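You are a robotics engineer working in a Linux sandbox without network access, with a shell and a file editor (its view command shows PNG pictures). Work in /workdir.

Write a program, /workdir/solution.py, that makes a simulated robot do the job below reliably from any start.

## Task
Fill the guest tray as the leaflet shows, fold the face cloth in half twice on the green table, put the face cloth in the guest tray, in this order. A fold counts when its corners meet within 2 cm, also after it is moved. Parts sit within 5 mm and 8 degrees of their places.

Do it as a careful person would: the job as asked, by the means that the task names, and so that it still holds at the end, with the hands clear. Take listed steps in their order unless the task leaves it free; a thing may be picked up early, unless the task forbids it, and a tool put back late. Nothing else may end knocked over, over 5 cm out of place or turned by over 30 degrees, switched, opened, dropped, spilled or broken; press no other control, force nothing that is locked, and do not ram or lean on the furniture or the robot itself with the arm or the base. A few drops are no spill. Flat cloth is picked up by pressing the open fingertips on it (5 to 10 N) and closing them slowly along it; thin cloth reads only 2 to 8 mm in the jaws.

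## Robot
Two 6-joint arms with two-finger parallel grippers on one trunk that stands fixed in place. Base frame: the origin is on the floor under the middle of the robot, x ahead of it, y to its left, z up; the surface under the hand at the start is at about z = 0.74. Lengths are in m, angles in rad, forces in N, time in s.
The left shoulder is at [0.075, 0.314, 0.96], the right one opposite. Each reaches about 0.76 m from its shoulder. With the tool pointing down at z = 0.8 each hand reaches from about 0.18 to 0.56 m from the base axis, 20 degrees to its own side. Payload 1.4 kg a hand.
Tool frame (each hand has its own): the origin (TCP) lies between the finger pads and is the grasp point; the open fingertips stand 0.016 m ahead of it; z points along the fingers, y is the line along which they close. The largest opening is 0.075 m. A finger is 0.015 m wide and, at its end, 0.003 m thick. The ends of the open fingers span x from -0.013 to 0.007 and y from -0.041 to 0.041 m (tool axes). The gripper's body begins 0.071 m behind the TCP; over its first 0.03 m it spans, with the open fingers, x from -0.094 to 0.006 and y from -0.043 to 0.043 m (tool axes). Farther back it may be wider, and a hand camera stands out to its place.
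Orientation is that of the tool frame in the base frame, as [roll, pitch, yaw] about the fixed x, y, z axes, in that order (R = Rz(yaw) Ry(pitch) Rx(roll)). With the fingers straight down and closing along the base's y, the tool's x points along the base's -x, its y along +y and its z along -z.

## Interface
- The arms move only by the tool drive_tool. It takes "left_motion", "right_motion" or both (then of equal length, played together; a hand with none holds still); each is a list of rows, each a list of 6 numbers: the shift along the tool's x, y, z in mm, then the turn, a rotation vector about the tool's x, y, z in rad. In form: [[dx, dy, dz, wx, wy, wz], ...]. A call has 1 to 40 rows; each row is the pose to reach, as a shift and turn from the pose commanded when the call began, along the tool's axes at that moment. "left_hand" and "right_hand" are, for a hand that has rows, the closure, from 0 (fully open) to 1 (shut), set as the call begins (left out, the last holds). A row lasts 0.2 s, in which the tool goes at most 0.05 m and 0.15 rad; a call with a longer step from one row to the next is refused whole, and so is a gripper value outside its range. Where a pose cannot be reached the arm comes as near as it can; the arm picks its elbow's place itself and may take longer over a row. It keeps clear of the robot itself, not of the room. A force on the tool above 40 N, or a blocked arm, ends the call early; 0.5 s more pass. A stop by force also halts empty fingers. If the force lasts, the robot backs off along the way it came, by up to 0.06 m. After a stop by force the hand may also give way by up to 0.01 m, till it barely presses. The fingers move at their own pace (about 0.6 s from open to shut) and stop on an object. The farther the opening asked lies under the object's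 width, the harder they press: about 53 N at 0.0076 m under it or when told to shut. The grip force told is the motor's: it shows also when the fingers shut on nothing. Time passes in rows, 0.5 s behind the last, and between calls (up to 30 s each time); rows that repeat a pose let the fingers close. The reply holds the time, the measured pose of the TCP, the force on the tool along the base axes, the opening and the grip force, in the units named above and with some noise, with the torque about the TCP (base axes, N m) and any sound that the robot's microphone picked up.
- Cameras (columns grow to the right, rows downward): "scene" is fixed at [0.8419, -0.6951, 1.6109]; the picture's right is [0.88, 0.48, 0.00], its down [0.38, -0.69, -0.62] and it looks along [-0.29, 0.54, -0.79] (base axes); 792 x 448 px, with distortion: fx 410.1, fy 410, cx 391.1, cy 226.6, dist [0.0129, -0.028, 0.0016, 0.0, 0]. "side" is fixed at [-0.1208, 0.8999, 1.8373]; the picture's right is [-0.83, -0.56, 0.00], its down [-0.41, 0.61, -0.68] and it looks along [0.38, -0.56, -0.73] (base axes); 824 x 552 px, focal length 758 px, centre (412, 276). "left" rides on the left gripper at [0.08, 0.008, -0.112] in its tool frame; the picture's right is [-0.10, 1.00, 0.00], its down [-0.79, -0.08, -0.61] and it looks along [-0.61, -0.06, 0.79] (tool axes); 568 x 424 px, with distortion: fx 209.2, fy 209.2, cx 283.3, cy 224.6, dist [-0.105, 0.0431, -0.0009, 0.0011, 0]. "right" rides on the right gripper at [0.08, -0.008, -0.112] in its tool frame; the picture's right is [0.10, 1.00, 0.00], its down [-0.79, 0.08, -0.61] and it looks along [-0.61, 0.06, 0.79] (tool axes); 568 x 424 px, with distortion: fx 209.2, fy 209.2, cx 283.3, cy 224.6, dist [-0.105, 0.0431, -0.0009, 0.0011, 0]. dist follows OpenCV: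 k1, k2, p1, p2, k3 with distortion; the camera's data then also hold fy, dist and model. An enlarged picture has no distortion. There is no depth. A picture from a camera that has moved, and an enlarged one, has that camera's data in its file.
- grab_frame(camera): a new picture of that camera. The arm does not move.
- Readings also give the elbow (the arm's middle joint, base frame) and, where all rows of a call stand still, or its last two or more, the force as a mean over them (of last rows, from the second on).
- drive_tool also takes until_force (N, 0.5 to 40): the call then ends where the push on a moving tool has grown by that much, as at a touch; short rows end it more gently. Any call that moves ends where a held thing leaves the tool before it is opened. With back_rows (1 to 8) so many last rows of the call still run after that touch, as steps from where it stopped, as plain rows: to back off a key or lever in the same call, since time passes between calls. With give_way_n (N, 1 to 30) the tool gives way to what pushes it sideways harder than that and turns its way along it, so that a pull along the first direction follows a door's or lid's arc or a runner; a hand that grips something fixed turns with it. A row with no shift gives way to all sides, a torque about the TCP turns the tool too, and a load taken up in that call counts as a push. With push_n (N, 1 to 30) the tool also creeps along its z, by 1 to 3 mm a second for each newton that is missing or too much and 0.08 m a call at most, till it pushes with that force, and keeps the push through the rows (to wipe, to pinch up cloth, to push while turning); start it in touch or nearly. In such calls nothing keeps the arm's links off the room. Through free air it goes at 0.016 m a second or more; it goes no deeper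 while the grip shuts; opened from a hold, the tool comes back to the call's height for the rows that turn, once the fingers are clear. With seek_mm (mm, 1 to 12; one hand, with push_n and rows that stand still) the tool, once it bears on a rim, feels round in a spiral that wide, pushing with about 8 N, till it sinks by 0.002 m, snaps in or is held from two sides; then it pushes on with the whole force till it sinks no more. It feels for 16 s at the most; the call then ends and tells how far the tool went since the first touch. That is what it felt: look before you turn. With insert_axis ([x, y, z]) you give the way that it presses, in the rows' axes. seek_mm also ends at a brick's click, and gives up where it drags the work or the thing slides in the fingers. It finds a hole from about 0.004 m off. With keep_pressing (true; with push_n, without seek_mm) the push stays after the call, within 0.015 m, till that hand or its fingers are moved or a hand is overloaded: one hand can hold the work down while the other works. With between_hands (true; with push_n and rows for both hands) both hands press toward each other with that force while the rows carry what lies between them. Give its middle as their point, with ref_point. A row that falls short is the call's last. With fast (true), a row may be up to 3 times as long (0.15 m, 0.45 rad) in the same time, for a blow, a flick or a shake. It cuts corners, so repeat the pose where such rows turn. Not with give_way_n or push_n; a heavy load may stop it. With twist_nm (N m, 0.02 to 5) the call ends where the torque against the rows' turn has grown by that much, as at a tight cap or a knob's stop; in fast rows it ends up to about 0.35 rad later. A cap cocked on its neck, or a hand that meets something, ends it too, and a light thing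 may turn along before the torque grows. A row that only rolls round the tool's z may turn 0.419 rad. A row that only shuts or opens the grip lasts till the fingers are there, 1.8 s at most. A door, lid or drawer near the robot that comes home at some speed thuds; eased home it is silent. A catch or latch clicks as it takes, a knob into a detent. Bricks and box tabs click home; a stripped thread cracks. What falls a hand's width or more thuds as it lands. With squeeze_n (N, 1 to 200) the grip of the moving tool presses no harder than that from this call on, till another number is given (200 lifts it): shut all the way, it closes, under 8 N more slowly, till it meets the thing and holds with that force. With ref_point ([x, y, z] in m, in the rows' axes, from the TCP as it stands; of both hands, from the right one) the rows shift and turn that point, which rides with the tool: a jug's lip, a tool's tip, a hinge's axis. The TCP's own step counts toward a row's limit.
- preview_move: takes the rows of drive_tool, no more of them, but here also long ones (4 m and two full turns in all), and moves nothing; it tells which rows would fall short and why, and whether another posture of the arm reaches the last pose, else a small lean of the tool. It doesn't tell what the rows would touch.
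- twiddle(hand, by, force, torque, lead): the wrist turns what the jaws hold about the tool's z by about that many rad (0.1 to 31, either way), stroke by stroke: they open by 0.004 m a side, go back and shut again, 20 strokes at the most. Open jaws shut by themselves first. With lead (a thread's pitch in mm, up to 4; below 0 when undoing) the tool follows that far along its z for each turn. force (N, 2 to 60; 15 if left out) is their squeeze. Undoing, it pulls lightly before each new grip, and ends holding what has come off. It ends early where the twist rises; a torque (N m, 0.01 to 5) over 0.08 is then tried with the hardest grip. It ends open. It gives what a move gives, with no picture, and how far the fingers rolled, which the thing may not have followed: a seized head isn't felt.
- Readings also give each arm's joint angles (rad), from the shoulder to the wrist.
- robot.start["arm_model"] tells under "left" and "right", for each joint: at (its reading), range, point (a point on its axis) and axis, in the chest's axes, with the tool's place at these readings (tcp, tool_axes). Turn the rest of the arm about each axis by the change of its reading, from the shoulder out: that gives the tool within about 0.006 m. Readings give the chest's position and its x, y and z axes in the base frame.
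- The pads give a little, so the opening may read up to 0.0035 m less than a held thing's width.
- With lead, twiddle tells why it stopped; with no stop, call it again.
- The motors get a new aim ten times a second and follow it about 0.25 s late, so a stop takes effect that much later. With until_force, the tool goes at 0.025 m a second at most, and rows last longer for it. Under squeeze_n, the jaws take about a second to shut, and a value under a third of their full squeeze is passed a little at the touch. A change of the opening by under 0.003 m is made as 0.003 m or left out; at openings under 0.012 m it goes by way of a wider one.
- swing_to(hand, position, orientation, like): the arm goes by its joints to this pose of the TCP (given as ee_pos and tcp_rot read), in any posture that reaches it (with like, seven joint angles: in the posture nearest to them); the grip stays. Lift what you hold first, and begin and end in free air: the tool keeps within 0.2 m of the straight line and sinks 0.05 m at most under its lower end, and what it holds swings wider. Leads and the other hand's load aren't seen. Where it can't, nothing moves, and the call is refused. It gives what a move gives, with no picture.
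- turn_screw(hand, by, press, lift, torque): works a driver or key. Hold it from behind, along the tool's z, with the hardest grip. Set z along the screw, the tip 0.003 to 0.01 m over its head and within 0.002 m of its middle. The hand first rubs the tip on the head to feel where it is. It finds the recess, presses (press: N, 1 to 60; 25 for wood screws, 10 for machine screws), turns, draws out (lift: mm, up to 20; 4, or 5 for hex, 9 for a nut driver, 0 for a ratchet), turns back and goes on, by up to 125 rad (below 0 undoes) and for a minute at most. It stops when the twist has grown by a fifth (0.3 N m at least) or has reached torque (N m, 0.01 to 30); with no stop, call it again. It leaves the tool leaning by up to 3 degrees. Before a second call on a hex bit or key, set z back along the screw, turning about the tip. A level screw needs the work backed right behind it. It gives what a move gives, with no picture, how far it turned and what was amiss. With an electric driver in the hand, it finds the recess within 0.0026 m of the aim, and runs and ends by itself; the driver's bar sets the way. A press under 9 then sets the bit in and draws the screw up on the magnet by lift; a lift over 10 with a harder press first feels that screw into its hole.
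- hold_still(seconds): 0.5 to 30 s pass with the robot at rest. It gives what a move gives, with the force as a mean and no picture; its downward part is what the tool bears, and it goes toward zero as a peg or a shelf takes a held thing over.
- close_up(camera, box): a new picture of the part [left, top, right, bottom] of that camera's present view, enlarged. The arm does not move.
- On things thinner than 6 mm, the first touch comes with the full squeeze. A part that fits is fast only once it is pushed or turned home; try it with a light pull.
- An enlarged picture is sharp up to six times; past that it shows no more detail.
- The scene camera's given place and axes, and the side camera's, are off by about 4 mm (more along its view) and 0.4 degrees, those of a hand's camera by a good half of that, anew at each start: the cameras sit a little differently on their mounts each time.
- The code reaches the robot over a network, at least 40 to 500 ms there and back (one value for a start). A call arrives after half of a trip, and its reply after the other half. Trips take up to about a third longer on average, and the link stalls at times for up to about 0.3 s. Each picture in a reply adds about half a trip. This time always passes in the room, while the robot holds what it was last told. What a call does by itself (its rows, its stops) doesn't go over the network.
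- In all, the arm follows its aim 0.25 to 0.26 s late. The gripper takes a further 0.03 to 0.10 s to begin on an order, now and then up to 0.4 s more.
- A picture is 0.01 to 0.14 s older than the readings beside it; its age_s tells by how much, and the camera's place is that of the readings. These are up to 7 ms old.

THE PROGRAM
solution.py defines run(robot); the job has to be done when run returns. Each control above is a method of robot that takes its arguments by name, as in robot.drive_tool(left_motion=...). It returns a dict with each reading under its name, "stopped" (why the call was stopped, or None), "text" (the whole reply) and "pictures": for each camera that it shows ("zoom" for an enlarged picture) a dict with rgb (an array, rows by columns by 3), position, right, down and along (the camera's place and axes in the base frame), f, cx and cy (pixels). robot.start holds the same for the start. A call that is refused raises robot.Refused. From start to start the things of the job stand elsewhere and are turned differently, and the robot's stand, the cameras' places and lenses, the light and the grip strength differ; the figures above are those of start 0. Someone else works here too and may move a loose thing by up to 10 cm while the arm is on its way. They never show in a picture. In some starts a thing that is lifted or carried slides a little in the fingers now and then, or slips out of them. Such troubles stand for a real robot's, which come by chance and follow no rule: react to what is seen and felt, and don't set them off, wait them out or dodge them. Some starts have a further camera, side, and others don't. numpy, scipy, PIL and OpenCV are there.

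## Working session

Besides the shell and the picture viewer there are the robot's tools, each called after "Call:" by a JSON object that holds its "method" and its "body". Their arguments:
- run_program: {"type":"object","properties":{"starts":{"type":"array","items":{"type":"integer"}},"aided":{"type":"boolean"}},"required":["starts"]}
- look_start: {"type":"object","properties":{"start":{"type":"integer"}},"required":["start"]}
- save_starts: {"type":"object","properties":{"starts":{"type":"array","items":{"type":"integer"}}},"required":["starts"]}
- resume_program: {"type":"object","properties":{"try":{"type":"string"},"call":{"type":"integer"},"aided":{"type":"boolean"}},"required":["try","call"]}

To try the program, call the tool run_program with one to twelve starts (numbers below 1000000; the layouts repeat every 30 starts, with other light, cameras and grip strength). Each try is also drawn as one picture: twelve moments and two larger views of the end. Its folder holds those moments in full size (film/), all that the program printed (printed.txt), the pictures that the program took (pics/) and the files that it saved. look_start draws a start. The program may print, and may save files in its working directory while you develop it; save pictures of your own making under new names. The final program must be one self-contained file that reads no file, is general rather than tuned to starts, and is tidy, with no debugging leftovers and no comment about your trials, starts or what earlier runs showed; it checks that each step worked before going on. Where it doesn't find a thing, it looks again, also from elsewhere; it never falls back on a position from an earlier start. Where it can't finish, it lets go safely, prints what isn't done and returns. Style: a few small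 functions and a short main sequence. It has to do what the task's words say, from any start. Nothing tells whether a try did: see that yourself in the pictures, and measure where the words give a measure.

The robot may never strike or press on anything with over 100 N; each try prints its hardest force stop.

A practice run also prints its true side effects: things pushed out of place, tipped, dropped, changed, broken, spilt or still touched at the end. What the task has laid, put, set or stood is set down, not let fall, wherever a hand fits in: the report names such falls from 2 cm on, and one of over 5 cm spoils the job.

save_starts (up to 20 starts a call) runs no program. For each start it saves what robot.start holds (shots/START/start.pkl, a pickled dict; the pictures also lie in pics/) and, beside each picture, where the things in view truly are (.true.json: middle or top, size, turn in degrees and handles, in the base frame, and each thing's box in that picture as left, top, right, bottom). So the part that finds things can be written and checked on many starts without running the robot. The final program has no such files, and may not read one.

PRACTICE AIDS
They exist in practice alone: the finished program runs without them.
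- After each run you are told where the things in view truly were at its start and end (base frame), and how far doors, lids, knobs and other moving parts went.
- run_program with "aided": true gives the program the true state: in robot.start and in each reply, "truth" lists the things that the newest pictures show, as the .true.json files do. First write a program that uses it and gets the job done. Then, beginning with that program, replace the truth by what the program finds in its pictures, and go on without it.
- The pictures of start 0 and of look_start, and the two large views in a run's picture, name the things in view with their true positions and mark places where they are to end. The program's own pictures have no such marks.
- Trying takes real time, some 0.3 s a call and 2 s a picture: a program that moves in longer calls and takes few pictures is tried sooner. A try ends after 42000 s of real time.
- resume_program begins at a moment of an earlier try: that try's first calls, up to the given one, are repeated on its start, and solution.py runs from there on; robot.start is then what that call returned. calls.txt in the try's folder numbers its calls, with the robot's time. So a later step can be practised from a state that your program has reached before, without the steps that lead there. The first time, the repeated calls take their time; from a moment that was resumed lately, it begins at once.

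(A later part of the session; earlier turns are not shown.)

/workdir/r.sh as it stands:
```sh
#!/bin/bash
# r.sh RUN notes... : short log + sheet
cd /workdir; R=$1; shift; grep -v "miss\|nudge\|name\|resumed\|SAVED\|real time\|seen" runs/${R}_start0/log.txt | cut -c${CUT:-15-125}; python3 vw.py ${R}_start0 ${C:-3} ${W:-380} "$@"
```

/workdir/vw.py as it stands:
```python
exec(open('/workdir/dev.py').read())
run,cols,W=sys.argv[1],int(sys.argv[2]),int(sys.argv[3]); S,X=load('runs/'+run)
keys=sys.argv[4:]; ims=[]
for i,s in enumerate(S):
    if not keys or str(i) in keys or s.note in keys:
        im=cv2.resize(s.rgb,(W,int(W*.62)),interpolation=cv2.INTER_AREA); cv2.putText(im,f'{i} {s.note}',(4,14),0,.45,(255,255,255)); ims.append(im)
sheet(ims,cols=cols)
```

Call:
{"method": "resume_program", "body": {"try": "045_start0", "call": 283, "aided": true}}

```text
start 0: the program ran to its end; ended at 586 s after 20 calls; force stops 0; side effects: none; picture: runs/047_start0/film.png
truly, at the start (base frame, m): guest tray middle [0.494, -0.181, 0.753], turned 104.0 degrees; round soap dish middle [0.315, 0.438, 0.751], turned 122.0 degrees; round honey soap middle [0.547, 0.342, 0.754], turned -68.0 degrees; hand salve pot middle [0.645, 0.225, 0.761], turned -125.0 degrees; votive candle middle [0.38, 0.326, 0.765], turned -129.0 degrees; lip balm tube middle [0.373, 0.241, 0.773], turned -109.0 degrees; face cloth middle [0.483, 0.064, 0.763], its own corners [[0.505, 0.058, 0.743], [0.509, -0.043, 0.747], [0.458, 0.081, 0.798], [0.541, 0.178, 0.743]], 24% lying open; green table top [0.61, 0.05, 0.74], turned -90.0 degrees; guest tray top [0.545, -0.169, 0.746], turned 104.0 degrees
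truly, at the end (base frame, m): guest tray middle [0.494, -0.181, 0.753], turned 104.0 degrees; round soap dish middle [0.412, -0.264, 0.757], turned -18.0 degrees; round honey soap middle [0.413, -0.264, 0.766], turned -157.0 degrees; hand salve pot middle [0.368, -0.19, 0.767], turned -153.0 degrees; votive candle middle [0.397, -0.129, 0.771], turned 158.0 degrees; lip balm tube middle [0.425, -0.19, 0.779], turned 177.0 degrees; face cloth middle [0.361, 0.238, 0.753], its own corners [[0.291, 0.311, 0.743], [0.309, 0.302, 0.768], [0.296, 0.315, 0.757], [0.308, 0.319, 0.746]], 27% lying open; green table top [0.61, 0.05, 0.74], turned -90.0 degrees; guest tray top [0.545, -0.169, 0.746], turned 104.0 degrees
```

```bash
cd /workdir && CUT=15-130 W=480 ./r.sh 047 held open flip | tail -6
```

```text
 pressed [[[346.1535, 32.0365, 1.4838], [-6.4899, 0.6134, 0.5614], [2.8, -1.6, 14.8]]]
 shut [[10.9, [-5.2175, -3.2911, 2.363]]]
 held [[[291, 311, 3], [312, 283, 49], [296, 312, 27], [307, 319, 9]], 0.27] [[[0.346, 0.277, 0.769], 0.0047], [[0.2
 open [[[291, 311, 3], [309, 297, 38], [296, 315, 18], [308, 319, 6]], 0.27] [[[0.346, 0.276, 0.769], 0.0394], [[0.2
 free True
 flip [[[291, 311, 3], [309, 302, 28], [296, 315, 17], [308, 319, 6]], 0.27] [[[0.267, 0.359, 1.044], 0.0394], [[0.2
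```

View /workdir/v/s.png

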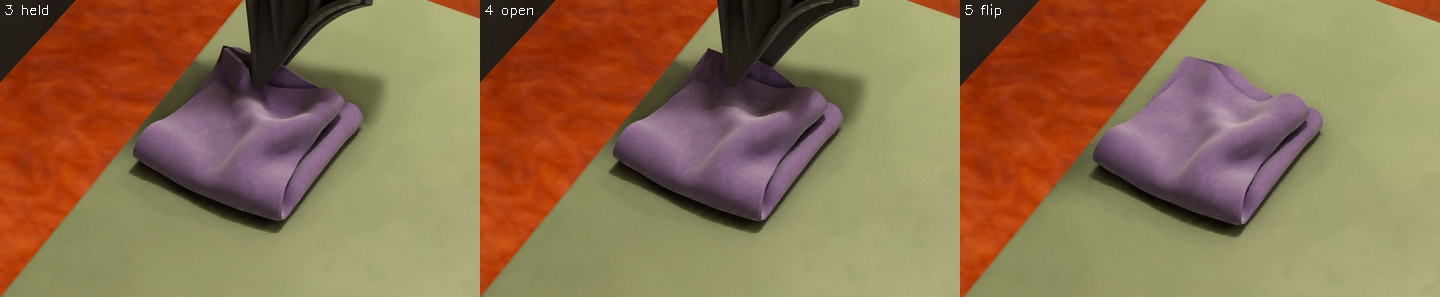

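```bash
cd /workdir; cat src/outline.py src/spread.py; cat exp/c14.py
```

```text
# ------------------------------------------------------- the cloth's outline

SIDE, CELL = 0.3, 0.002
CLOTH_LOOKOUTS = {"left": (0.25, 0.26, 0.98, 0, -0.1, 0), "right": (0.9, 0.32, 1.0, 0, 0.05, 0)}


def is_purple(c):
    blueness = c[..., 1] + 0.5 * np.minimum(c[..., 0], 0.3) - 0.1 * np.clip(c[..., 2], -1.5, 0.5)
    return ramp(blueness, 0.3, 0.54) * band(c[..., 0], 0.03, 0.1, 0.5, 0.65)


def cloth_outline(scene, shots, height):
    """The outline, anticlockwise, of what looks like cloth at this height in every shot that sees it."""
    spans = [np.arange(-size / 2 - 0.04, size / 2 + 0.04, CELL) for size in scene.table.size]
    cells = scene.table.world(at_level(np.stack(np.meshgrid(*spans), -1), height))
    votes = np.full(cells.shape[:2], 2.0, np.float32)
    for shot in shots:
        if shot.position[0] > scene.leaflet.place.value[0]:
            shot.hide(scene.leaflet.corners(), 0.008)
        pixels = shot.project(cells)
        votes = np.where(shot.open(pixels), np.minimum(votes, sample(shot.painted(is_purple), pixels)), votes)
    mask = cv2.GaussianBlur(votes % 2, (0, 0), 1.0) > 0.5
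    loops = cv2.findContours(mask.astype(np.uint8), cv2.RETR_EXTERNAL, cv2.CHAIN_APPROX_NONE)[0]
    if max(map(cv2.contourArea, loops), default=0) < 0.06 * (SIDE / CELL) ** 2:
        raise Trouble("the cloth is not found")
    loop = max(loops, key=cv2.contourArea)[::-1, 0]
    return along_loop(cells[loop[:, 1], loop[:, 0], :2], CELL)[0]


def see_cloth(scene, height=0.003):
    """The cloth's outline from the scene camera and from both hands."""
    rig = scene.rig
    make_way(scene)
    shots = [scene.overview()]
    rig.swing({arm: lookout(arm, *CLOTH_LOOKOUTS[arm.side]) for arm in rig.arms}, gaps={arm: 0.0 for arm in rig.arms})
    rig.rest()
    shots += [rig.look(arm) for arm in rig.arms]
    rig.swing({arm: arm.parked for arm in rig.arms})
    outline = cloth_outline(scene, shots, height)
    dev_outline(outline, "seen")
    return outline


def share_open(outline):
    return cv2.contourArea(outline.astype(np.float32)) / SIDE ** 2


def leftwards(way):
    return np.asarray(way)[..., 1::-1] * [-1, 1]


def angle_of(way):
    return np.arctan2(way[..., 1], way[..., 0])


def nearest(outline, point):
    return outline[np.linalg.norm(outline - point, axis=1).argmin()]


def quadrangle(outline):
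    """Where the four straight sides of an outline meet, anticlockwise from the near right."""
    corners = cv2.boxPoints(cv2.minAreaRect(outline.astype(np.float32))).astype(float)
    normals = unit(leftwards(np.roll(corners, -1, 0) - corners))
    offsets = np.sum(normals * corners, 1)
    for width in (0.012, 0.006, 0.004):
        misses = outline @ normals.T - offsets
        for i in range(4):
            weights = (np.abs(misses).argmin(1) == i) / (1 + (misses[:, i] / width) ** 2) ** 2 + 1e-9
            normal = np.linalg.eigh(np.cov(outline.T, aweights=weights))[1][:, 0]
            if abs(normal @ normals[i]) > 0.9:
                normals[i] = normal * np.sign(normal @ normals[i])
            offsets[i] = np.average(outline @ normals[i], weights=weights)
    corners = np.array([np.linalg.solve(normals[[i - 1, i]], offsets[[i - 1, i]]) for i in range(4)])
    return np.roll(corners, -corners.sum(1).argmin(), 0)


def side_lengths(corners):
    return np.linalg.norm(np.roll(corners, -1, 0) - corners, axis=1)


def shortfalls(outline, corners):
    """How far the outline stays from each corner."""
    return np.array([np.linalg.norm(nearest(outline, corner) - corner) for corner in corners])


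def straight_edges(outline):
    """The ends of the outline's long straight stretches, and how much each end looks like a corner of the cloth."""
    def bend(reach):
        ahead, behind = (np.roll(outline, int(k * reach / CELL), 0) - outline for k in (-1, 1))
        return wrap(angle_of(ahead) - angle_of(-behind))
    wide, sharp = bend(0.05), bend(0.016)
    likeness = band(wide, 1.0, 1.4, 1.8, 2.3) * ramp(sharp, 0.7, 1.2)
    ends = np.flatnonzero((sharp + wide == ndimage.maximum_filter1d(sharp + wide, 25, mode="wrap")) & (sharp + wide > 0.7))
    ends = np.r_[ends, np.flatnonzero((wide == ndimage.minimum_filter1d(wide, 25, mode="wrap")) & (wide < -0.5))]
    for i, j in itertools.permutations(ends, 2):
        stretch = np.roll(outline, -i, 0)[:(j - i) % len(outline) + 1]
        length = np.linalg.norm(stretch[-1] - stretch[0])
        bulge = np.abs((stretch - stretch[0]) @ leftwards(unit(stretch[-1] - stretch[0]))).max()
        if 0.22 < length < 0.37 and bulge < 0.008 + 0.04 * length:
            yield outline[[i, j]], likeness[[i, j]]


def sight_corner(scene, arm, guess, along, inward, height):
    """Where a hand's camera sees a corner of the cloth whose edges run the given ways."""
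    shot = scene.rig.look(arm, at_level(guess + ring(0.08, 8), TABLE_Z))
    steps = np.stack(np.meshgrid(*[np.arange(-80, 81) / 1000] * 2), -1)
    grid = guess + steps @ [along, inward]
    pixels = shot.project(at_level(grid, TABLE_Z + height))
    votes = (2 * sample(shot.painted(is_purple), pixels) - 1) * shot.open(pixels)
    depth = steps[50:-50, 50:-50].min(-1)
    pattern = np.sign(depth) * (np.abs(depth) < 0.0075)
    scores = cv2.filter2D(votes, -1, pattern / np.abs(pattern).sum(), borderType=cv2.BORDER_CONSTANT)
    corner = grid.reshape(-1, 2)[scores.argmax()]
    log("corner", guess, corner, scores.max(), dev_cloth())
    dev_note("corner")
    if scores.max() < 0.5:
        raise Trouble("a corner of the cloth is not seen")
    return corner


# ------------------------------------------------------- spreading the cloth

# How far ahead of the work place and how high the hands go while they lay a hanging cloth down.
LAY_OUTWARDS = np.array([(-0.02, 0.33), (0.01, 0.265), (0.09, 0.19), (0.18, 0.11), (0.23, 0.065), (0.275, 0.025), (0.3, 0.009)])
LAY_INWARDS = np.array([(0.36, 0.33), (0.33, 0.265), (0.25, 0.19), (0.16, 0.11), (0.11, 0.065), (0.065, 0.025), (0.03, 0.009)])


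def work_place(scene):
    """The middle of the near edge of a free square beside the tray."""
    beside = scene.tray.world(Tray.corners)[:, 1].max() + 0.045 + SIDE / 2
    return np.array([max(scene.table.place.value[0] - Table.size[0] / 2 + 0.015, 0.25), max(beside, 0.12)])


def corner_nips(scene, arm, corner, along, inward, gap, bite):
    """The rating, the tool's pose, the closing shift and the point that is held, for each way to pinch a corner."""
    diagonal = unit(along + inward)
    for across, merit in ((diagonal, 0.5), (along, 0), (inward, 0)):
        held = corner + bite * unit(across + diagonal)
        for rating, pose in footings(scene, arm, held - across * gap / 2, across, gap):
            yield rating + merit, pose, across * 0.4 * gap, held


def laying_ways(scene, nips, span, course, lean):
    """The poses that take two pinched points up, square them to the robot and lay the cloth down behind them."""
    left, right = (nips[arm][3] for arm in scene.rig.arms)
    swerve = wrap(np.pi / 2 - angle_of(left - right))
    stages = [(1, work_place(scene) + [ahead, 0], height) for ahead, height in course]
    stages = [(share, stages[0][1], height) for share, height in ((0, 0.1), (0.25, 0.22), (0.5, 0.29), (0.75, 0.33))] + stages
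    ways = {}
    for arm, (_, pose, shift, _) in nips.items():
        ways[arm] = [lifted(shifted(pose, shift), 0.03)]
        for share, goal, height in stages:
            half = SIDES[arm.side] * (share * span * unit(left - right) + (1 - share) * (left - right)) / 2
            spot = share * goal + (1 - share) * (left + right) / 2 + turn(2, share * swerve)[:2, :2] @ half
            ways[arm].append(reaching(arm, spot, height, heading_of(arm, pose) + share * swerve, lean))
    return ways


def plan_laying(scene, ends, gap, bite, courses, whole=False):
    """The pinches at the ends of an edge and the ways on along the course for a near or a far edge, or None."""
    along = unit(ends[1] - ends[0])
    options = []
    for arms in (scene.rig.arms, scene.rig.arms[::-1]):
        swerve = wrap(-SIDES[arms[0].side] * np.pi / 2 - angle_of(along))
        choices = [list(corner_nips(scene, arm, end, sign * along, leftwards(along), gap, bite))
                   for arm, end, sign in zip(arms, ends, (1, -1))] if abs(swerve) < 2.1 else [[]]
        for pair in itertools.product(*choices):
            twists = [abs(heading_of(arm, n[1]) + swerve - arm.bearing(work_place(scene) + [0.15, 0])) for arm, n in zip(arms, pair)]
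            rating = pair[0][0] + pair[1][0] - np.sum(ramp(np.array(twists), 1.4, 3)) * 2
            options.append((rating, dict(zip(arms, pair)), courses[arms[0] is scene.rig.right]))
    options = (option for option in sorted(options, key=first, reverse=True)
               if is_free(scene, {arm: [n[1], lifted(n[1], HOVER)] for arm, n in option[1].items()}))
    for _, nips, course in itertools.islice(options, 25):
        span = np.linalg.norm(np.subtract(*[n[3] for n in nips.values()]))
        span += SIDE - 0.004 - np.linalg.norm(ends[1] - ends[0]) if whole else 0
        for lean in (0, 0.4, 0.8):
            with contextlib.suppress(Trouble):
                ways = laying_ways(scene, nips, span, course, lean)
                if is_free(scene, ways):
                    log("laying", ends, course[0], "span", span, lean, [(arm.side, n[0], n[2]) for arm, n in nips.items()])
                    return nips, ways
    return None


def take_edge(scene, nips, gap):
    nip(scene, {arm: n[1] for arm, n in nips.items()}, {arm: n[2] for arm, n in nips.items()}, gap)


def lay_by_edge(scene, outline, known, last, turn_over):
    """Lift the cloth by a long straight stretch, best an edge of its own, and lay it down; gives where it was let go."""
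    rated = []
    for ends, likeness in straight_edges(outline):
        length = np.linalg.norm(ends[1] - ends[0])
        likeness = np.maximum(likeness, [0.7 * any(np.linalg.norm(end - corner) < 0.05 for corner in known) for end in ends])
        again = len(last) == 2 and shortfalls(ends, last).max() < 0.07
        whole = abs(length - SIDE + 0.012) < 0.025 and likeness.min() > 0.3
        rated.append((likeness.sum() + whole - 5 * abs(length - SIDE) - 3 * again, ends, whole))
    log("edges", [(r, e) for r, e, _ in sorted(rated, key=first, reverse=True)[:3]])
    for rating, ends, whole in sorted(rated, key=first, reverse=True)[:3]:
        plan = rating > 0 and plan_laying(scene, ends, 0.044, 0.03, (LAY_INWARDS, LAY_OUTWARDS)[::-1 if turn_over else 1], whole)
        if plan:
            dev_mark(ends)
            take_edge(scene, plan[0], 0.044)
            carry(scene, plan[1])
            release(scene, scene.rig.arms)
            return [tips(way[-1])[:2] for way in plan[1].values()]
    return None


def lay_by_tip(scene, outline, middle):
    """Hang the cloth from an outlying point and lay it down with its lowest corner trailing; gives where it was let go."""
    arm, gap = scene.rig.left, 0.044
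    end = np.minimum(work_place(scene) + [0.14, 0.26], [1, scene.table.place.value[1] + Table.size[1] / 2 - 0.07])
    start = end - [0, 0.42]
    for tip, _ in peaks(outline, np.linalg.norm(outline - middle, axis=1), 8, 0.05):
        inward = unit(outline.mean(0) - tip)
        sides = unit(inward - leftwards(inward)), unit(inward + leftwards(inward))
        for _, pose, shift, held in sorted(corner_nips(scene, arm, tip, *sides, gap, 0.03), key=first, reverse=True)[:6]:
            stages = [(held, 0.1), ((held + start) / 2, 0.33), (start, 0.43)]
            stages += [(start + share * (end - start), height) for share, height in ((0.2, 0.34), (0.55, 0.18), (0.9, 0.03), (1, 0.012))]
            roll = heading_of(arm, pose) - arm.bearing(held)
            try:
                way = [reaching(arm, spot, height, arm.bearing(spot) + roll) for spot, height in stages]
            except Trouble:
                continue
            if is_free(scene, {arm: [lifted(pose, 0.03), *way]}):
                dev_mark([tip])
                nip(scene, {arm: pose}, {arm: shift}, gap)
                carry(scene, {arm: way}, 0.18)
                release(scene, [arm])
                return [end]
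    raise Trouble("the cloth is out of reach")


def spread(scene):
    """Lay the cloth out flat; gives its corners."""
    last, known, best, idle, smoothed = [], [], 0, 0, 0
    for _ in range(8):
        outline = see_cloth(scene)
        square, share = quadrangle(outline), share_open(outline)
        short = shortfalls(outline, square)
        squarish = np.abs(side_lengths(square) - SIDE).max() < 0.025 and share > 0.85
        log("open", share, side_lengths(square), short)
        if squarish and short.max() < 0.011:
            return square
        try:
            if squarish and short.max() < 0.05 and smoothed < 3:
                smoothed += 1
                corner = square[short.argmax()]
                way = unit(corner - nearest(outline, corner))
                dev_mark([corner - way * (2 * short.max() + 0.015), corner])
                smooth_out(scene, corner - way * (2 * short.max() + 0.015), way)
                continue
            best, idle = (share, 0) if share > best + 0.04 else (best, idle + 1)
            if len(last) == 1:
                known = known + [outline[np.linalg.norm(outline - last[0], axis=1).argmax()]]
            laid = last and idle < 3 and lay_by_edge(scene, outline, known, last, smoothed > 1)
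            if not laid:
                laid, best = lay_by_tip(scene, outline, np.mean(last or outline, 0)), 0
            last, known, smoothed = laid, laid if last else [], 0
        except Trouble as trouble:
            log("TROUBLE", trouble)
            let_go(scene)
            last, known = [], []
    raise Trouble("the cloth does not come to lie flat")
def main(scene,rig,L,R):
    snap(scene,'start'); rel(); q0=quad(scene,'x',.02,.12)
    for k in PAR['ks']:
        q=quad(scene,'x',.02,.12); e=own().mean(0); c=q.mean(0); n=unit((c-e)*[1,1,0]); u=unit(q[3]-q[0]); v=np.cross(u,UP); s=(q[2]+q[3])/2
        p,d,gap,tilt=dict(e=(c-.01*v,u,.075,0),f=(c,np.cross(n,UP),.075,0),g=(s-.025*u-.01*v,u,.075,.35),h=(e+.055*u+.012*v,-v,.06,.5),i=(c,n,.075,0))[k]
        ax=spin(np.cross(UP,d)*tilt)@level(L,p,d)
        pinch3(rig,{L:(p,ax)},gap,.018-.02*tilt); zoom(scene,'x',.14); rel(k+' pinched')
        rig.follow({L:[toe(p,ax,.81)]},.08); zoom(scene,'over',.14); rel('low')
        if own()[:,2].min()>.745 or k in 'egi':
            rig.follow({L:[toe(p,ax,.87),toe(p-.1*n,ax,.87)]},.08); zoom(scene,'over',.2); rel('up')
            h=.87-own()[:,2].min()+.745
            rig.follow({L:[toe(p-.1*n,ax,max(h,.78)),toe(p-.04*n,ax,max(h-.02,.76))]},.08)
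        else: zoom(scene,'over',.14)
        rig.follow({L:[toe(p,ax,.75)]*2},.08); zoom(scene,'x',.14); rel('down')
        rig.follow({L:[toe(p,ax,.75+.02*tilt)]*4},gaps={L:.075}); rig.follow({L:[toe(p+.05*tilt*d,ax,.82)]},.1)
        rig.swing({L:L.parked}); zoom(scene,'over',.12); rel('laid')
```

```bash
cd /workdir && cat src/scene.py src/things.py; cat exp/e5.py
```

```text
# ----------------------------------------------------------------- the scene

class Heap:
    """The space that the crumpled cloth may fill: what looks like cloth from somewhere and bare from nowhere."""

    def __init__(self, cells, shots):
        self.cells = cells[self.filled(cells, shots) > 0.5]
        self.tree = cKDTree(np.r_[self.cells, [[0, 0, 0]]])

    @staticmethod
    def filled(cells, shots):
        cloth = bare = 0
        for shot in shots:
            c, seen = shot.colours(shot.project(cells)), shot.sees(cells)
            cloth = cloth + seen * is_cloth(c) * ramp(c[:, 2], -1.8, -1.4) / min(len(shots), 2)
            bare = np.maximum(bare, seen * (1 - is_cloth(c)) * ramp(c[:, 1], 0.15, 0.05) * np.maximum(is_table(c), ramp(c[:, 0], 0.2, 0.3)))
        return np.minimum(cloth, 1) - 2 * bare

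    def clearance(self, points):
        """Distance to the cloth, which may be brushed."""
        gap = np.minimum(self.tree.query(points, distance_upper_bound=0.06)[0], 0.06) - 0.006
        return np.maximum(gap, 0.009 + 0.3 * gap)


class Scene:
    """Where everything is."""

    def __init__(self, rig, table, tray, leaflet):
        self.rig, self.table, self.tray, self.leaflet = rig, table, tray, leaflet
        self.parts, self.heap = make_parts(), None

    def spots(self, step, inset=0.0):
        """A grid on the table around the leaflet."""
        spots = self.table.world(at_level(block(inset - self.table.size / 2, self.table.size / 2 - inset, step), 0))
        return spots[self.leaflet.clearance(spots) > inset]

    def clearances(self, points, but=None):
        """Distances from points to each thing on the table."""
        return [points[..., 2] - TABLE_Z, self.tray.clearance(points), self.leaflet.clearance(points) - 0.012,
                *[part.clearance(points) - 0.003 for part in self.parts if part.frame and part is not but],
                *([self.heap.clearance(points)] if self.heap and self.heap is not but else [])]

    def room(self, arm, q, gap=None, but=None, neighbour=None):
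        """What is free around the links, the fingers, the gripper's body and the load, thing by thing."""
        solids = arm.solids(q, gap)
        groups = [np.concatenate(solids[a:b]) for a, b in ((1, 3), (3, 9), (9, 13))]
        if arm.load:
            but = arm.load
            origin, axes = carried(arm.pose(q), arm.hold)
            groups.append(but.corners[::4] @ axes.T + origin)
        points, firsts = np.concatenate(groups), np.cumsum([0] + [len(group) for group in groups[:-1]])
        gaps = np.minimum.reduceat(self.clearances(points, but) + [self.rig.clearance(arm, points, neighbour)], firsts, 1)
        return gaps - [0.008, 0.001, 0.007, 0.0][:len(groups)]

    def seat(self, part):
        """Where a part's foot belongs, and how deep it lies under the rim around it."""
        if part.name == "soap":
            return self.parts[0].world([0, 0, 0.006]), 0.016
        return self.tray.world([*self.tray.pockets[part.name][:2], self.tray.floor]), self.tray.deck - self.tray.floor

    def locate(self, part, shots):
        """Find a loose part where it was or else anywhere on the table; tells whether it is seen."""
        def evidence(pose):
            part.put(*pose)
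            share = fit_part(part, shots, 0.005)
            origin, axes = part.pose()
            return share + likeness(part, shots, origin[None], axes[:, 2])[0], (origin, axes)
        before = part.frame and part.pose()
        best = evidence((at_level(before[0], TABLE_Z), np.eye(3))) if before else (0, None)
        if best[0] < 1.1:
            spots = self.spots(0.006)
            found = peaks(spots, likeness(part, shots, spots, UP), 4, 0.015)
            best = max([best] + [evidence((spot, np.eye(3))) for spot, score in found if score > 0.2], key=first)
        pose = best[1] if best[0] > 0.92 else before
        log("locate", part.name, best[0], pose and pose[0])
        part.frame = None
        if pose:
            part.put(*pose)
        return best[0] > 0.92

    def follow_tray(self, shots, place=None):
        """Fit the tray, with what is in it, where it was or at a new place; tells whether it is there."""
        stowed = [part for part in self.parts if part.stowed]
        places = [self.tray.local(part.pose()[0]) for part in stowed]
        tray = Tray(place or self.tray.place.value, [part.name for part in stowed])
        reach = max((0.015 if place else 0.008) * shot.scale(tray.pose()[0]) for shot in shots)
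        share = refine(shots, [tray], [tray.place] + [shot.error for shot in shots if shot.arm], np.geomspace(max(reach, 4), 2.5, 4))
        log("tray", share, tray.place.value)
        if share > 0.42:
            self.tray = tray
            for part, place in zip(stowed, places):
                part.put(tray.world(place), part.pose()[1])
        return share > 0.42

    def find_tray_again(self, shots):
        """Look for a tray that was moved, in one shot after the other."""
        turns = self.tray.place.value[2] + np.radians(np.arange(-87, 88, 3))
        return self.follow_tray(shots) or any(
            self.follow_tray(shots, find_oblong(shot, is_wood, Tray.size, TABLE_Z + 0.015, turns)) for shot in shots)

    def loose(self):
        return [part for part in self.parts if not part.stowed and all(arm.load is not part for arm in self.rig.arms)]

    def update(self, shots):
        """Take in new shots; gives the loose parts that they don't show."""
        if len(shots) > 2:
            cells = (self.spots(0.01)[:, None] + np.outer(np.arange(0.004, 0.07, 0.01), UP)).reshape(-1, 3)
            self.heap = Heap(cells, shots)
            log("heap", len(self.heap.cells), self.heap.cells.min(0), self.heap.cells.max(0))
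        return [part for part in self.loose() if not self.locate(part, shots)]

    def overview(self):
        return self.rig.look(None, self.table.world(block((-0.35, -0.45, 0), (0.25, 0.45, 0.06), 1)))


def first(pair):
    return pair[0]


def carried(tool, hold):
    """A held part's pose, from the tool's pose and the tool's pose in the part's frame."""
    axes = tool[1] @ hold[1].T
    return tool[0] - axes @ hold[0], axes


# -------------------------------------------------------------- free movement

DRAWN_IN = np.array([0.0, 0.0, 1.3, 1.4, 0.0, 0.0])
DETOURS = sorted(itertools.product((0, 0.1, 0.25, 0.5, 1), repeat=2), key=sum)


def joint_path(knots, step):
    return [q for a, b in zip(knots, knots[1:]) for q in np.linspace(a, b, 2 + int(np.abs(b - a).max() / step))[1:]]


def route(scene, arm, goal, gap=None):
    """The postures on the most direct way to the goal that keeps clear of everything."""
    def room(postures):
        return min(scene.room(arm, q, gap, neighbour=neighbour).min() for q in postures)
    other = scene.rig.other(arm)
    neighbour = other.bulk(other.goal)
    enough = min(0.02, room([arm.goal, goal]) - 0.002)
    ways = []
    for shares in DETOURS:
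        knots = [arm.goal, *[q + share * (DRAWN_IN - q) * [0, 1, 1, 1, 0, 0] for q, share in zip((arm.goal, goal), shares)], goal]
        ways.append((room(joint_path(knots, 0.05)), knots))
        if ways[-1][0] >= enough:
            break
    least, knots = max(ways, key=first)
    if least < min(enough, 0.003):
        raise Trouble("there is no free way")
    return knots


def travel(scene, arm, goal, gap=None):
    """Bring an arm to rest at a posture."""
    if goal is None:
        raise Trouble("a pose is out of reach")
    if np.abs(goal - arm.goal).max() > 1e-6:
        knots = route(scene, arm, goal, gap)
        path = joint_path(knots, 0.1)
        behind = [q for q in [arm.goal] + path if np.abs(q - goal).max() > 1e-6]
        ending = [goal + share * (behind[-1] - goal) for share in (0.3, 0.06, 0, 0)]
        scene.rig.play({arm: behind[1:] + ending}, gap and {arm: gap})


def make_way(scene, worker=None):
    for arm in scene.rig.arms:
        if arm is not worker:
            travel(scene, arm, arm.parked)


def look_round(scene, places=(0, 2, 7)):
    """Shots from some of each hand's lookouts and from the scene camera."""
    shots = []
    for arm in sorted(scene.rig.arms, key=lambda arm: np.allclose(arm.goal, arm.parked)):
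        for place in places:
            travel(scene, arm, lookout(arm, *LOOKOUTS[place]))
            shots.append(scene.rig.look(arm))
        travel(scene, arm, arm.parked)
    return [scene.overview()] + shots


# -------------------------------------------------------- table, tray, leaflet

class Slab:
    """Something that stands level, at x, y and a turn."""

    def __init__(self, place):
        self.place = Unknown(place, [0.02, 0.02, 0.1])

    def pose(self):
        return at_level(self.place.value, TABLE_Z), turn(2, self.place.value[2])

    def world(self, points):
        origin, axes = self.pose()
        return np.asarray(points) @ axes.T + origin

    def local(self, points):
        origin, axes = self.pose()
        return (points - origin) @ axes


def box_distance(points, low, high):
    out = np.maximum(np.subtract(low, points), points - high)
    return np.linalg.norm(np.maximum(out, 0), axis=-1) + np.minimum(out.max(-1), 0)


class Table(Slab):
    size = np.array([0.7, 0.9])

    def outlines(self, eye):
        return [(*along_loop(at_level(oblong(*self.size), -0.001), 0.012),
                 lambda inner, outer: is_table(inner) * ramp(outer[..., 0], 0.15, 0.3))]

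    def inset(self, points):
        """How far points lie inside the table's edge."""
        return -box_distance(self.local(at_level(points, TABLE_Z))[..., :2], -self.size / 2, self.size / 2)


class Tray(Slab):
    size, height, deck, floor, bay = np.array([0.216, 0.32]), 0.026, 0.018, 0.006, (0.0, -0.052)
    pockets = {"dish": (-0.06, 0.1, 0.029), "pot": (0.02, 0.124, 0.021),
               "candle": (0.074, 0.082, 0.0185), "balm": (0.008, 0.068, 0.009)}
    corners = np.concatenate([at_level(oblong(*size), 0.0), at_level(oblong(*size), height - 0.0004)])

    def __init__(self, place, filled=()):
        super().__init__(place)
        self.filled = filled

    def covers(self, points, margin=0.0):
        return box_distance(self.local(points)[..., :2], -self.size / 2, self.size / 2) < margin

    def rim(self, name):
        x, y, radius = self.pockets[name]
        return at_level(ring(radius) + [x, y], self.deck)

    def outlines(self, eye):
        def sunk(inner, outer):
            return is_wood(outer) * ramp(outer[..., 2] - inner[..., 2], 0.03, 0.2) * ramp(inner[..., 0], 0.14, 0.24)
        return [(*silhouette(self.corners, eye, 0.006), lambda inner, outer: is_wood(inner) * is_table(outer)),
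                *[(*along_loop(self.rim(name), 0.003), sunk) for name in self.pockets if name not in self.filled]]

    def clearance(self, points):
        """Distance to the rim and to the deck with the pockets."""
        p = self.local(points)
        x, y = self.size / 2
        mirrored = np.concatenate([np.abs(p[..., :2]), p[..., 2:]], -1)
        return np.minimum.reduce([box_distance(mirrored, (x - 0.008, -y, -1), (x, y, self.height)),
                                  box_distance(mirrored, (-x, y - 0.008, -1), (x, y, self.height)),
                                  box_distance(p, (-x, 0.048, -1), (x, y, self.deck))])


class Leaflet(Slab):
    sheet = np.array([[-0.096, -0.21, 0], [-0.096, 0.21, 0], [0.04, 0.21, 0.265], [0.04, -0.21, 0.265]])

    def corners(self):
        return self.world(np.r_[along_loop(self.sheet, 0.05)[0], self.sheet, [[0.096, -0.21, 0], [0.096, 0.21, 0]]])

    def clearance(self, points):
        x, y, z = np.moveaxis(self.local(points), -1, 0)
        return np.maximum.reduce([np.abs(y) - 0.21, z - 0.265, x - 0.096, 0.457 * z - 0.89 * (x + 0.096)])


def find_oblong(shot, evidence, size, z, turns):
    """The place of an oblong that has the evidence inside it and not around it."""
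    step = 0.005
    grid = np.stack(np.meshgrid(np.arange(0, 1.2, step), np.arange(-0.75, 0.75, step), indexing="ij"), -1)
    pixels = shot.project(at_level(grid, z))
    votes = ((evidence(shot.colours(pixels)) - 0.4) * shot.open(pixels)).astype(np.float32)
    span = np.arange(-int(0.6 * np.hypot(*size) / step), int(0.6 * np.hypot(*size) / step) + 1) * step
    best = []
    for angle in turns:
        local = np.stack(np.meshgrid(span, span, indexing="ij"), -1) @ turn(2, angle)[:2, :2]
        out = box_distance(local, -size / 2, size / 2)
        score = cv2.filter2D(votes, -1, (-np.sign(out) * (np.abs(out + 0.01) < 0.035)).astype(np.float32),
                             borderType=cv2.BORDER_CONSTANT)
        best.append((score.max(), *grid.reshape(-1, 2)[score.argmax()], angle))
    return max(best)[1:]


def find_table(shot):
    table = Table(find_oblong(shot, is_table, Table.size, TABLE_Z, np.radians(np.arange(-20, 21, 4))))
    if refine([shot], [table], [table.place], (12, 6, 3)) < 0.15:
        raise Trouble("the table is not found")
    return table


def find_leaflet(shots, table):
    """The place where the sheet covers the table and has table or floor around it."""
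    places = block((-0.05, -0.3, -0.07), (0.3, 0.3, 0.07), 0.01) * [1, 1, 3] + table.place.value
    middle = Leaflet.sheet.mean(0)
    score = 0
    for shot in shots:
        c = shot.colours()
        ground = np.maximum(is_table(c * [1.3, 1.3, 1]), ramp(c[..., 0], 0.5, 0.7)).astype(np.float32)
        for grow, sign in ((0.94, -1), (1.06, 1)):
            x, y, z = (middle + grow * (along_loop(Leaflet.sheet, 0.03)[0] - middle)).T
            cos, sin = np.cos(places[:, 2:]), np.sin(places[:, 2:])
            pixels = shot.project(np.stack([places[:, :1] + cos * x - sin * y, places[:, 1:2] + sin * x + cos * y,
                                            TABLE_Z + z + 0 * cos], -1))
            score = score + sign * np.sum((sample(ground, pixels) - 0.5) * shot.open(pixels), 1)
    return Leaflet(places[score.argmax()])


def find_tray(rig, shot):
    """The tray's place from a wide shot; an enlarged one tells which end has the pockets."""
    x, y, angle = find_oblong(shot, is_wood, Tray.size, TABLE_Z + 0.015, np.radians(np.arange(0, 180, 3)))
    trays = [Tray((x, y, angle + flip)) for flip in (0, np.pi)]
    close = rig.look(shot.arm, trays[0].world(1.15 * Tray.corners))
    shares = [refine([close], [tray], [tray.place], (20, 10, 5, 3)) for tray in trays]
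    log("tray shares", shares)
    if max(shares) < 0.4:
        raise Trouble("the tray is not found")
    return trays[np.argmax(shares)], close
def run(robot):
    rig=Rig(Spy(robot))
    try:
        table,tray,leaflet,shots=survey(rig)
        scene=Scene(rig,table,tray,leaflet)
        for s in shots: s.screen=leaflet
        take_stock(scene,[scene.overview(),shots[2],shots[4],shots[9],shots[11],shots[17]])
        for part in scene.parts: stow(scene,part)
        make_way(scene,None)
        dev_save(scene)
    except Exception:
        log(traceback.format_exc()); print(traceback.format_exc()[-200:])
    finally:
        dump(dict(table=table.place.value,tray=tray.place.value,leaflet=leaflet.place.value))
```

```bash
cd /workdir && cat src/stow.py
```

```text
# ----------------------------------------------------------- filling the tray

PINCH = np.array([-0.002, 0.0, 0.01])
HOVER, SQUEEZE = 0.06, 14
LEANS = (0.05, -0.1, 0.2, -0.25, 0.35, 0.5, -0.45, 0.62, 0.72, 0.8, 0.86, 0.92)


def lifted(pose, height):
    return pose[0] + height * UP, pose[1]


def hold_at(part, lean):
    """The tool's pose in the part's frame for a grip with this lean."""
    axes = hand_axes(0, lean)
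    return part.grip * UP - axes @ PINCH, axes


def jaws(part, spare):
    return min(2 * (part.radius + spare), OPENING)


def ease(arm, pose, margin=0.03):
    """How comfortably an arm reaches a pose and the air above it (0 at best), or None."""
    postures = [arm.solve(*lifted(pose, height), margin) for height in (-0.005, HOVER)]
    if any(q is None for q in postures):
        return None
    spare = np.minimum(postures - arm.limits[:, 0], arm.limits[:, 1] - postures).min(0)
    return -np.sum(ramp(spare, np.array([0.2, 0.2, 0.6, 0.2, 0.3, 0.3]), 0) ** 2) - 0.02 * postures[0][5] ** 2


def crowding(scene, arm, pose, part, gap, leeway=0.0):
    """How close a hand comes to other things on its way down to a pose; infinite if it meets them."""
    room = np.min([scene.room(arm, arm.solve(*lifted(pose, height)), gap, part)[:, :3] for height in (0.006, 0.03, HOVER)], 0)
    room[0, 2] -= 0.006
    return np.sum(ramp(room, 0.015, 0) ** 2) if room.min() > -leeway else np.inf


def best_approach(scene, arm, part, hold, origin, gap):
    """The rating and the tool's pose of the best heading for a hold on a part that stands at origin."""
    turns = [turn(2, arm.bearing(origin) + angle) for angle in np.radians(np.arange(-135, 136, 15))]
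    poses = [(origin + axes @ hold[0], axes @ hold[1]) for axes in turns]
    rated = sorted([(e, pose) for pose in poses if (e := ease(arm, pose)) is not None], key=first, reverse=True)
    best = -np.inf, None
    for rating, pose in rated:
        if rating > best[0]:
            best = max(best, (rating - crowding(scene, arm, pose, part, gap), pose), key=first)
    return best


def release_point(scene, part):
    """The lowest that a part's foot goes into its seat with the fingertips still over the rim."""
    seat, depth = scene.seat(part)
    return seat + max(depth + 0.009 - part.grip, 0) * UP


def seating(scene, arm, part, hold):
    """The best approach to the part's seat; only a fairly upright hand sees into it."""
    if not -0.35 < np.arctan2(hold[1][0, 2], -hold[1][2, 2]) < 0.6:
        return -np.inf, None
    return best_approach(scene, arm, part, hold, release_point(scene, part), jaws(part, 0.005))


def seatings(scene, part):
    """The rating of each arm and lean that can seat the part."""
    ratings = {(arm, lean): seating(scene, arm, part, hold_at(part, lean))[0] - 4 * (lean - 0.05) ** 2
               for arm in scene.rig.arms for lean in LEANS}
    return {key: rating for key, rating in ratings.items() if rating > -np.inf}


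def plan_pick(scene, part):
    """The arm and the tool's pose to pick a part, if possible so that it can go straight to its seat."""
    onward = seatings(scene, part)
    by_relay = max(onward.values(), default=0) - 1.0
    options = []
    for arm, lean in itertools.product(scene.rig.arms, LEANS):
        rating, pose = best_approach(scene, arm, part, hold_at(part, lean), part.pose()[0], jaws(part, 0.009))
        options.append((rating - lean ** 2 + max(onward.get((arm, lean), by_relay), by_relay), arm, pose))
    rating, arm, pose = max(options, key=first)
    log("pick", part.name, arm.side, rating, by_relay)
    return arm, pose


def plan_relay(scene, arm, part):
    """The tool's pose to stand a held part where it can be taken anew for its seat."""
    onward = seatings(scene, part)
    taker = max(onward, key=onward.get)[0] if onward else scene.rig.right
    spots = scene.spots(0.02, 0.04)
    free = np.min(scene.clearances(spots + 0.01 * UP, part)[1:], 0) - part.radius
    free[scene.tray.covers(spots)] = 0
    merit = -3 * ramp(free, 0.05, 0) ** 2 - 100 * (free < 0.015)
    for reacher in (arm, taker):
        merit -= ((np.linalg.norm((spots - reacher.base)[:, :2], axis=1) - 0.38) / 0.15) ** 4
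    options = []
    for spot, score in peaks(spots, merit, 8, 0.05):
        rating, pose = best_approach(scene, arm, part, arm.hold, spot, jaws(part, 0.009))
        if pose and score > -100:
            ways = [best_approach(scene, a, part, hold_at(part, lean), spot, jaws(part, 0.009))[0] + onward[a, lean]
                    for a, lean in onward if a is taker]
            options.append((rating + max(ways + [-20]) + 0.2 * score, pose))
    if not options:
        raise Trouble(f"there is no room to stand the {part.name}")
    log("relay", max(options, key=first)[0], max(options, key=first)[1][0])
    return max(options, key=first)[1]


def hold_of(part, tool):
    """The tool's pose in the frame of a part that its jaws have centred."""
    origin, axes = part.pose()
    pinched, axis = (part.world(part.grip * UP) - tool[0]) @ tool[1] * [1, 0, 1], unit(axes[:, 2] @ tool[1] * [1, 0, 1])
    frame = np.array([np.cross([0, 1, 0], axis), [0, 1, 0], axis])
    return frame @ (part.grip * axis - pinched), frame


def holding(arm):
    """Whether the jaws still stand at the width of their load."""
    if arm.load and not -0.006 < arm.gap - 2 * arm.load.radius < 0.004:
        arm.load = None
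    return arm.load is not None


def close_look(scene, arm, *points):
    return scene.rig.look(arm, np.concatenate([point + block([-0.04] * 3, [0.04] * 3, 1) for point in points]))


def pick(scene, arm, part, pose):
    """Look at a part from just above it, grip it and lift it."""
    rig, gap, planned = scene.rig, jaws(part, 0.009), part.pose()[0]
    travel(scene, arm, arm.solve(*lifted(pose, HOVER)), gap)
    if part in scene.update([rig.look(arm)]) or np.linalg.norm(part.pose()[0] - planned) > 0.025:
        raise Trouble(f"the {part.name} is not where it was")
    part.put(*part.pose(), (0.01, 0.01, 0.002, 0.003, 0.003, 1e-4))
    share = fit_part(part, [close_look(scene, arm, part.middle())], 0.004)
    pose = pose[0] + part.pose()[0] - planned, pose[1]
    log("close", part.name, share, (part.pose()[0] - planned) * 1000)
    if ease(arm, pose, 0) is None or crowding(scene, arm, lifted(pose, 0.003), part, gap, 0.002) == np.inf:
        raise Trouble(f"there is no room at the {part.name}")
    rig.follow({arm: [lifted(pose, 0.6 * HOVER), lifted(pose, 0.006), lifted(pose, 0.002), pose, pose]}, 0.07)
    rig.settle(arm, pose[0], 0.0025, rounds=2)
    rig.grip({arm: 0.0}, SQUEEZE, 6)
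    arm.load, arm.hold = part, hold_of(part, arm.pose())
    log("gripped", arm.gap, arm.hold[0])
    if holding(arm):
        rig.follow({arm: [lifted(pose, 0.01), lifted(pose, HOVER)]}, 0.08)
    if not holding(arm):
        raise Trouble(f"the {part.name} is not in the fingers")


def inspect_load(arm, shot, doubt):
    """Measure how a part sits in the fingers."""
    part = arm.load
    part.put(*carried(arm.pose(), arm.hold), np.array([1, 1, 1, 15, 15, 0.01]) * doubt)
    share = fit_part(part, [shot], 0.004)
    log("load", part.name, share, part.place.value * 1000, "true", dev_true(part))
    if share > 0.25:
        arm.hold = hold_of(part, arm.pose())
    else:
        part.put(*carried(arm.pose(), arm.hold))


def upright_at(arm, foot, tool=None):
    """The tool's pose that has the load upright with its foot at a point."""
    position, axes = tool or arm.pose()
    origin, frame = arm.load.pose()
    righting = spin(np.cross(frame[:, 2], UP))
    return foot + righting @ (position - origin), righting @ axes


def let_go(scene, arm, spare):
    part, arm.load = arm.load, None
    scene.rig.grip({arm: jaws(part, spare)})
    scene.rig.follow({arm: [lifted(arm.aim(), 0.01), lifted(arm.aim(), HOVER)]}, 0.07)


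def stand(scene, arm, pose):
    """Stand the load on the table."""
    rig, part, foot = scene.rig, arm.load, carried(pose, arm.hold)[0]
    travel(scene, arm, arm.solve(*lifted(pose, HOVER)))
    inspect_load(arm, close_look(scene, arm, arm.pose()[0]), 0.002)
    pose = upright_at(arm, foot)
    rig.follow({arm: [lifted(pose, height) for height in (0.03, 0.008, 0.004, 0.001, -0.002, -0.003)]}, 0.07)
    log("stood", (arm.pose()[0] - pose[0]) * 1000)
    part.put(foot, np.eye(3))
    let_go(scene, arm, 0.011)


def sight_seat(scene, arm, doubt):
    """Measure the load and its seat in one picture; the tool's pose that has the foot level with the seat's rim."""
    part = arm.load
    shot = close_look(scene, arm, arm.pose()[0], *(scene.seat(part)[0] + at_level(ring(0.035, 6), 0.0)))
    inspect_load(arm, shot, doubt)
    shot.hide(part.world(part.corners))
    before = shot.pose()
    if not scene.follow_tray([shot]):
        raise Trouble("the tray is not where it was")
    if part.name == "soap":
        log("dish", fit_part(scene.parts[0], [shot], 0.002), scene.parts[0].place.value * 1000)
    seat, depth = scene.seat(part)
    after = shot.pose()
    return upright_at(arm, before[0] + before[1] @ after[1].T @ (seat + depth * UP - after[0]))


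def insert(scene, arm, pose):
    """Lower the load into its seat; where it catches on the rim, rub it round till it sinks."""
    rig, part = scene.rig, arm.load
    travel(scene, arm, arm.solve(*lifted(pose, HOVER)))
    rim = sight_seat(scene, arm, 0.002)
    sink = scene.seat(part)[0][2] + scene.seat(part)[1] - release_point(scene, part)[2] + 0.002
    for _ in range(4):
        rig.follow({arm: [lifted(rim, height) for height in (0.02, 0.012, 0.008, 0.007, 0.007, 0.007)]}, 0.06)
        rim = sight_seat(scene, arm, 0.001)
        log("height", (arm.pose()[0] - rim[0]) * 1000)
        foot = rim[0] - rim[1] @ arm.pose()[1].T @ (arm.pose()[0] - part.pose()[0])
        rig.settle(arm, arm.pose()[0] + 0.88 * (foot - part.pose()[0]), 0.0006, (3, 4), (1, 1, 0))
        above, height = arm.aim(), arm.aim()[0][2] - rim[0][2]
        log("true offset", dev_offset(scene, part))
        rig.follow({arm: [lifted(above, -height - sink)] * 2}, 0.015)
        log("sunk", (rim[0] - arm.pose()[0]) * 1000, "true offset", dev_offset(scene, part))
        if rim[0][2] - arm.pose()[0][2] < 0.004:
            turns = np.linspace(0, 1, 30)
            circles = at_level(np.resize(ring(0.004, 10), (30, 2)) * (0.3 + 0.7 * turns[:, None]), -height - sink)
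            rig.follow({arm: [(above[0] + offset, above[1]) for offset in [*circles, circles[0] * UP]]})
            log("rubbed", (rim[0] - arm.pose()[0]) * 1000, "true offset", dev_offset(scene, part))
        if rim[0][2] - arm.pose()[0][2] > 0.004:
            part.put(scene.seat(part)[0], np.eye(3))
            let_go(scene, arm, 0.005)
            return
    raise Trouble(f"the {part.name} does not go into its place")


def is_seated(scene, arm, part):
    """Look whether a part sits level in its seat."""
    shot = close_look(scene, arm, *(part.middle() + at_level(ring(0.03, 6), 0.0)))
    scene.follow_tray([shot])
    part.put(scene.seat(part)[0], np.eye(3), (0.002, 0.002, 0.001, 0.02, 0.02, 1e-4))
    share = fit_part(part, [shot], 0.003)
    log("seated", part.name, share, part.place.value * 1000, "true offset", dev_offset(scene, part))
    return share > 0.25 and np.linalg.norm(part.place.value[:3]) < 0.004 and np.linalg.norm(part.place.value[3:]) < 0.1


def back_off(scene):
    """After a trouble: let empty fingers open, and raise the hands off the table."""
    scene.rig.rest()
    for arm in scene.rig.arms:
        low = TABLE_Z + 0.09 - arm.aim()[0][2]
        if not holding(arm) and low > 0:
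            scene.rig.grip({arm: arm.gap + 0.014})
        if low > 0 and arm.solve(*lifted(arm.aim(), low)) is not None:
            scene.rig.follow({arm: [lifted(arm.aim(), low)]}, 0.07)


def take_stock(scene, shots):
    """Find the tray, the cloth and the loose parts, from all lookouts if need be."""
    found, missing = scene.find_tray_again(shots), scene.update(shots)
    if missing or not found:
        shots = look_round(scene, range(len(LOOKOUTS)))
        found, missing = scene.find_tray_again(shots), scene.update(shots)
    log("stock", found, [part.name for part in missing])
    for part in missing:
        part.frame = None
    if not found:
        raise Trouble("the tray is not found")


def move_on(scene, part):
    """Take a part one step on: into its seat, or to where the hand for that can take it."""
    arm = next((arm for arm in scene.rig.arms if arm.load), None)
    if not arm:
        if not part.frame:
            raise Trouble(f"the {part.name} is not found")
        arm, pose = plan_pick(scene, part)
        if not pose:
            raise Trouble(f"the {part.name} is out of reach")
        make_way(scene, arm)
        pick(scene, arm, part, pose)
    pose = seating(scene, arm, part, arm.hold)[1]
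    if not pose:
        return stand(scene, arm, plan_relay(scene, arm, part))
    insert(scene, arm, pose)
    part.stowed = is_seated(scene, arm, part)
    if not part.stowed:
        raise Trouble(f"the {part.name} does not sit in its place")


def stow(scene, part):
    """Put a part in its place, looking round anew after each trouble."""
    troubles = []
    for _ in range(12):
        try:
            move_on(scene, part)
        except Trouble as trouble:
            log("TROUBLE", trouble)
            troubles.append(trouble)
            back_off(scene)
            take_stock(scene, look_round(scene))
        if part.stowed:
            return
        if len(troubles) > 5:
            raise troubles[-1]
    raise Trouble(f"the {part.name} does not get to its place")
```

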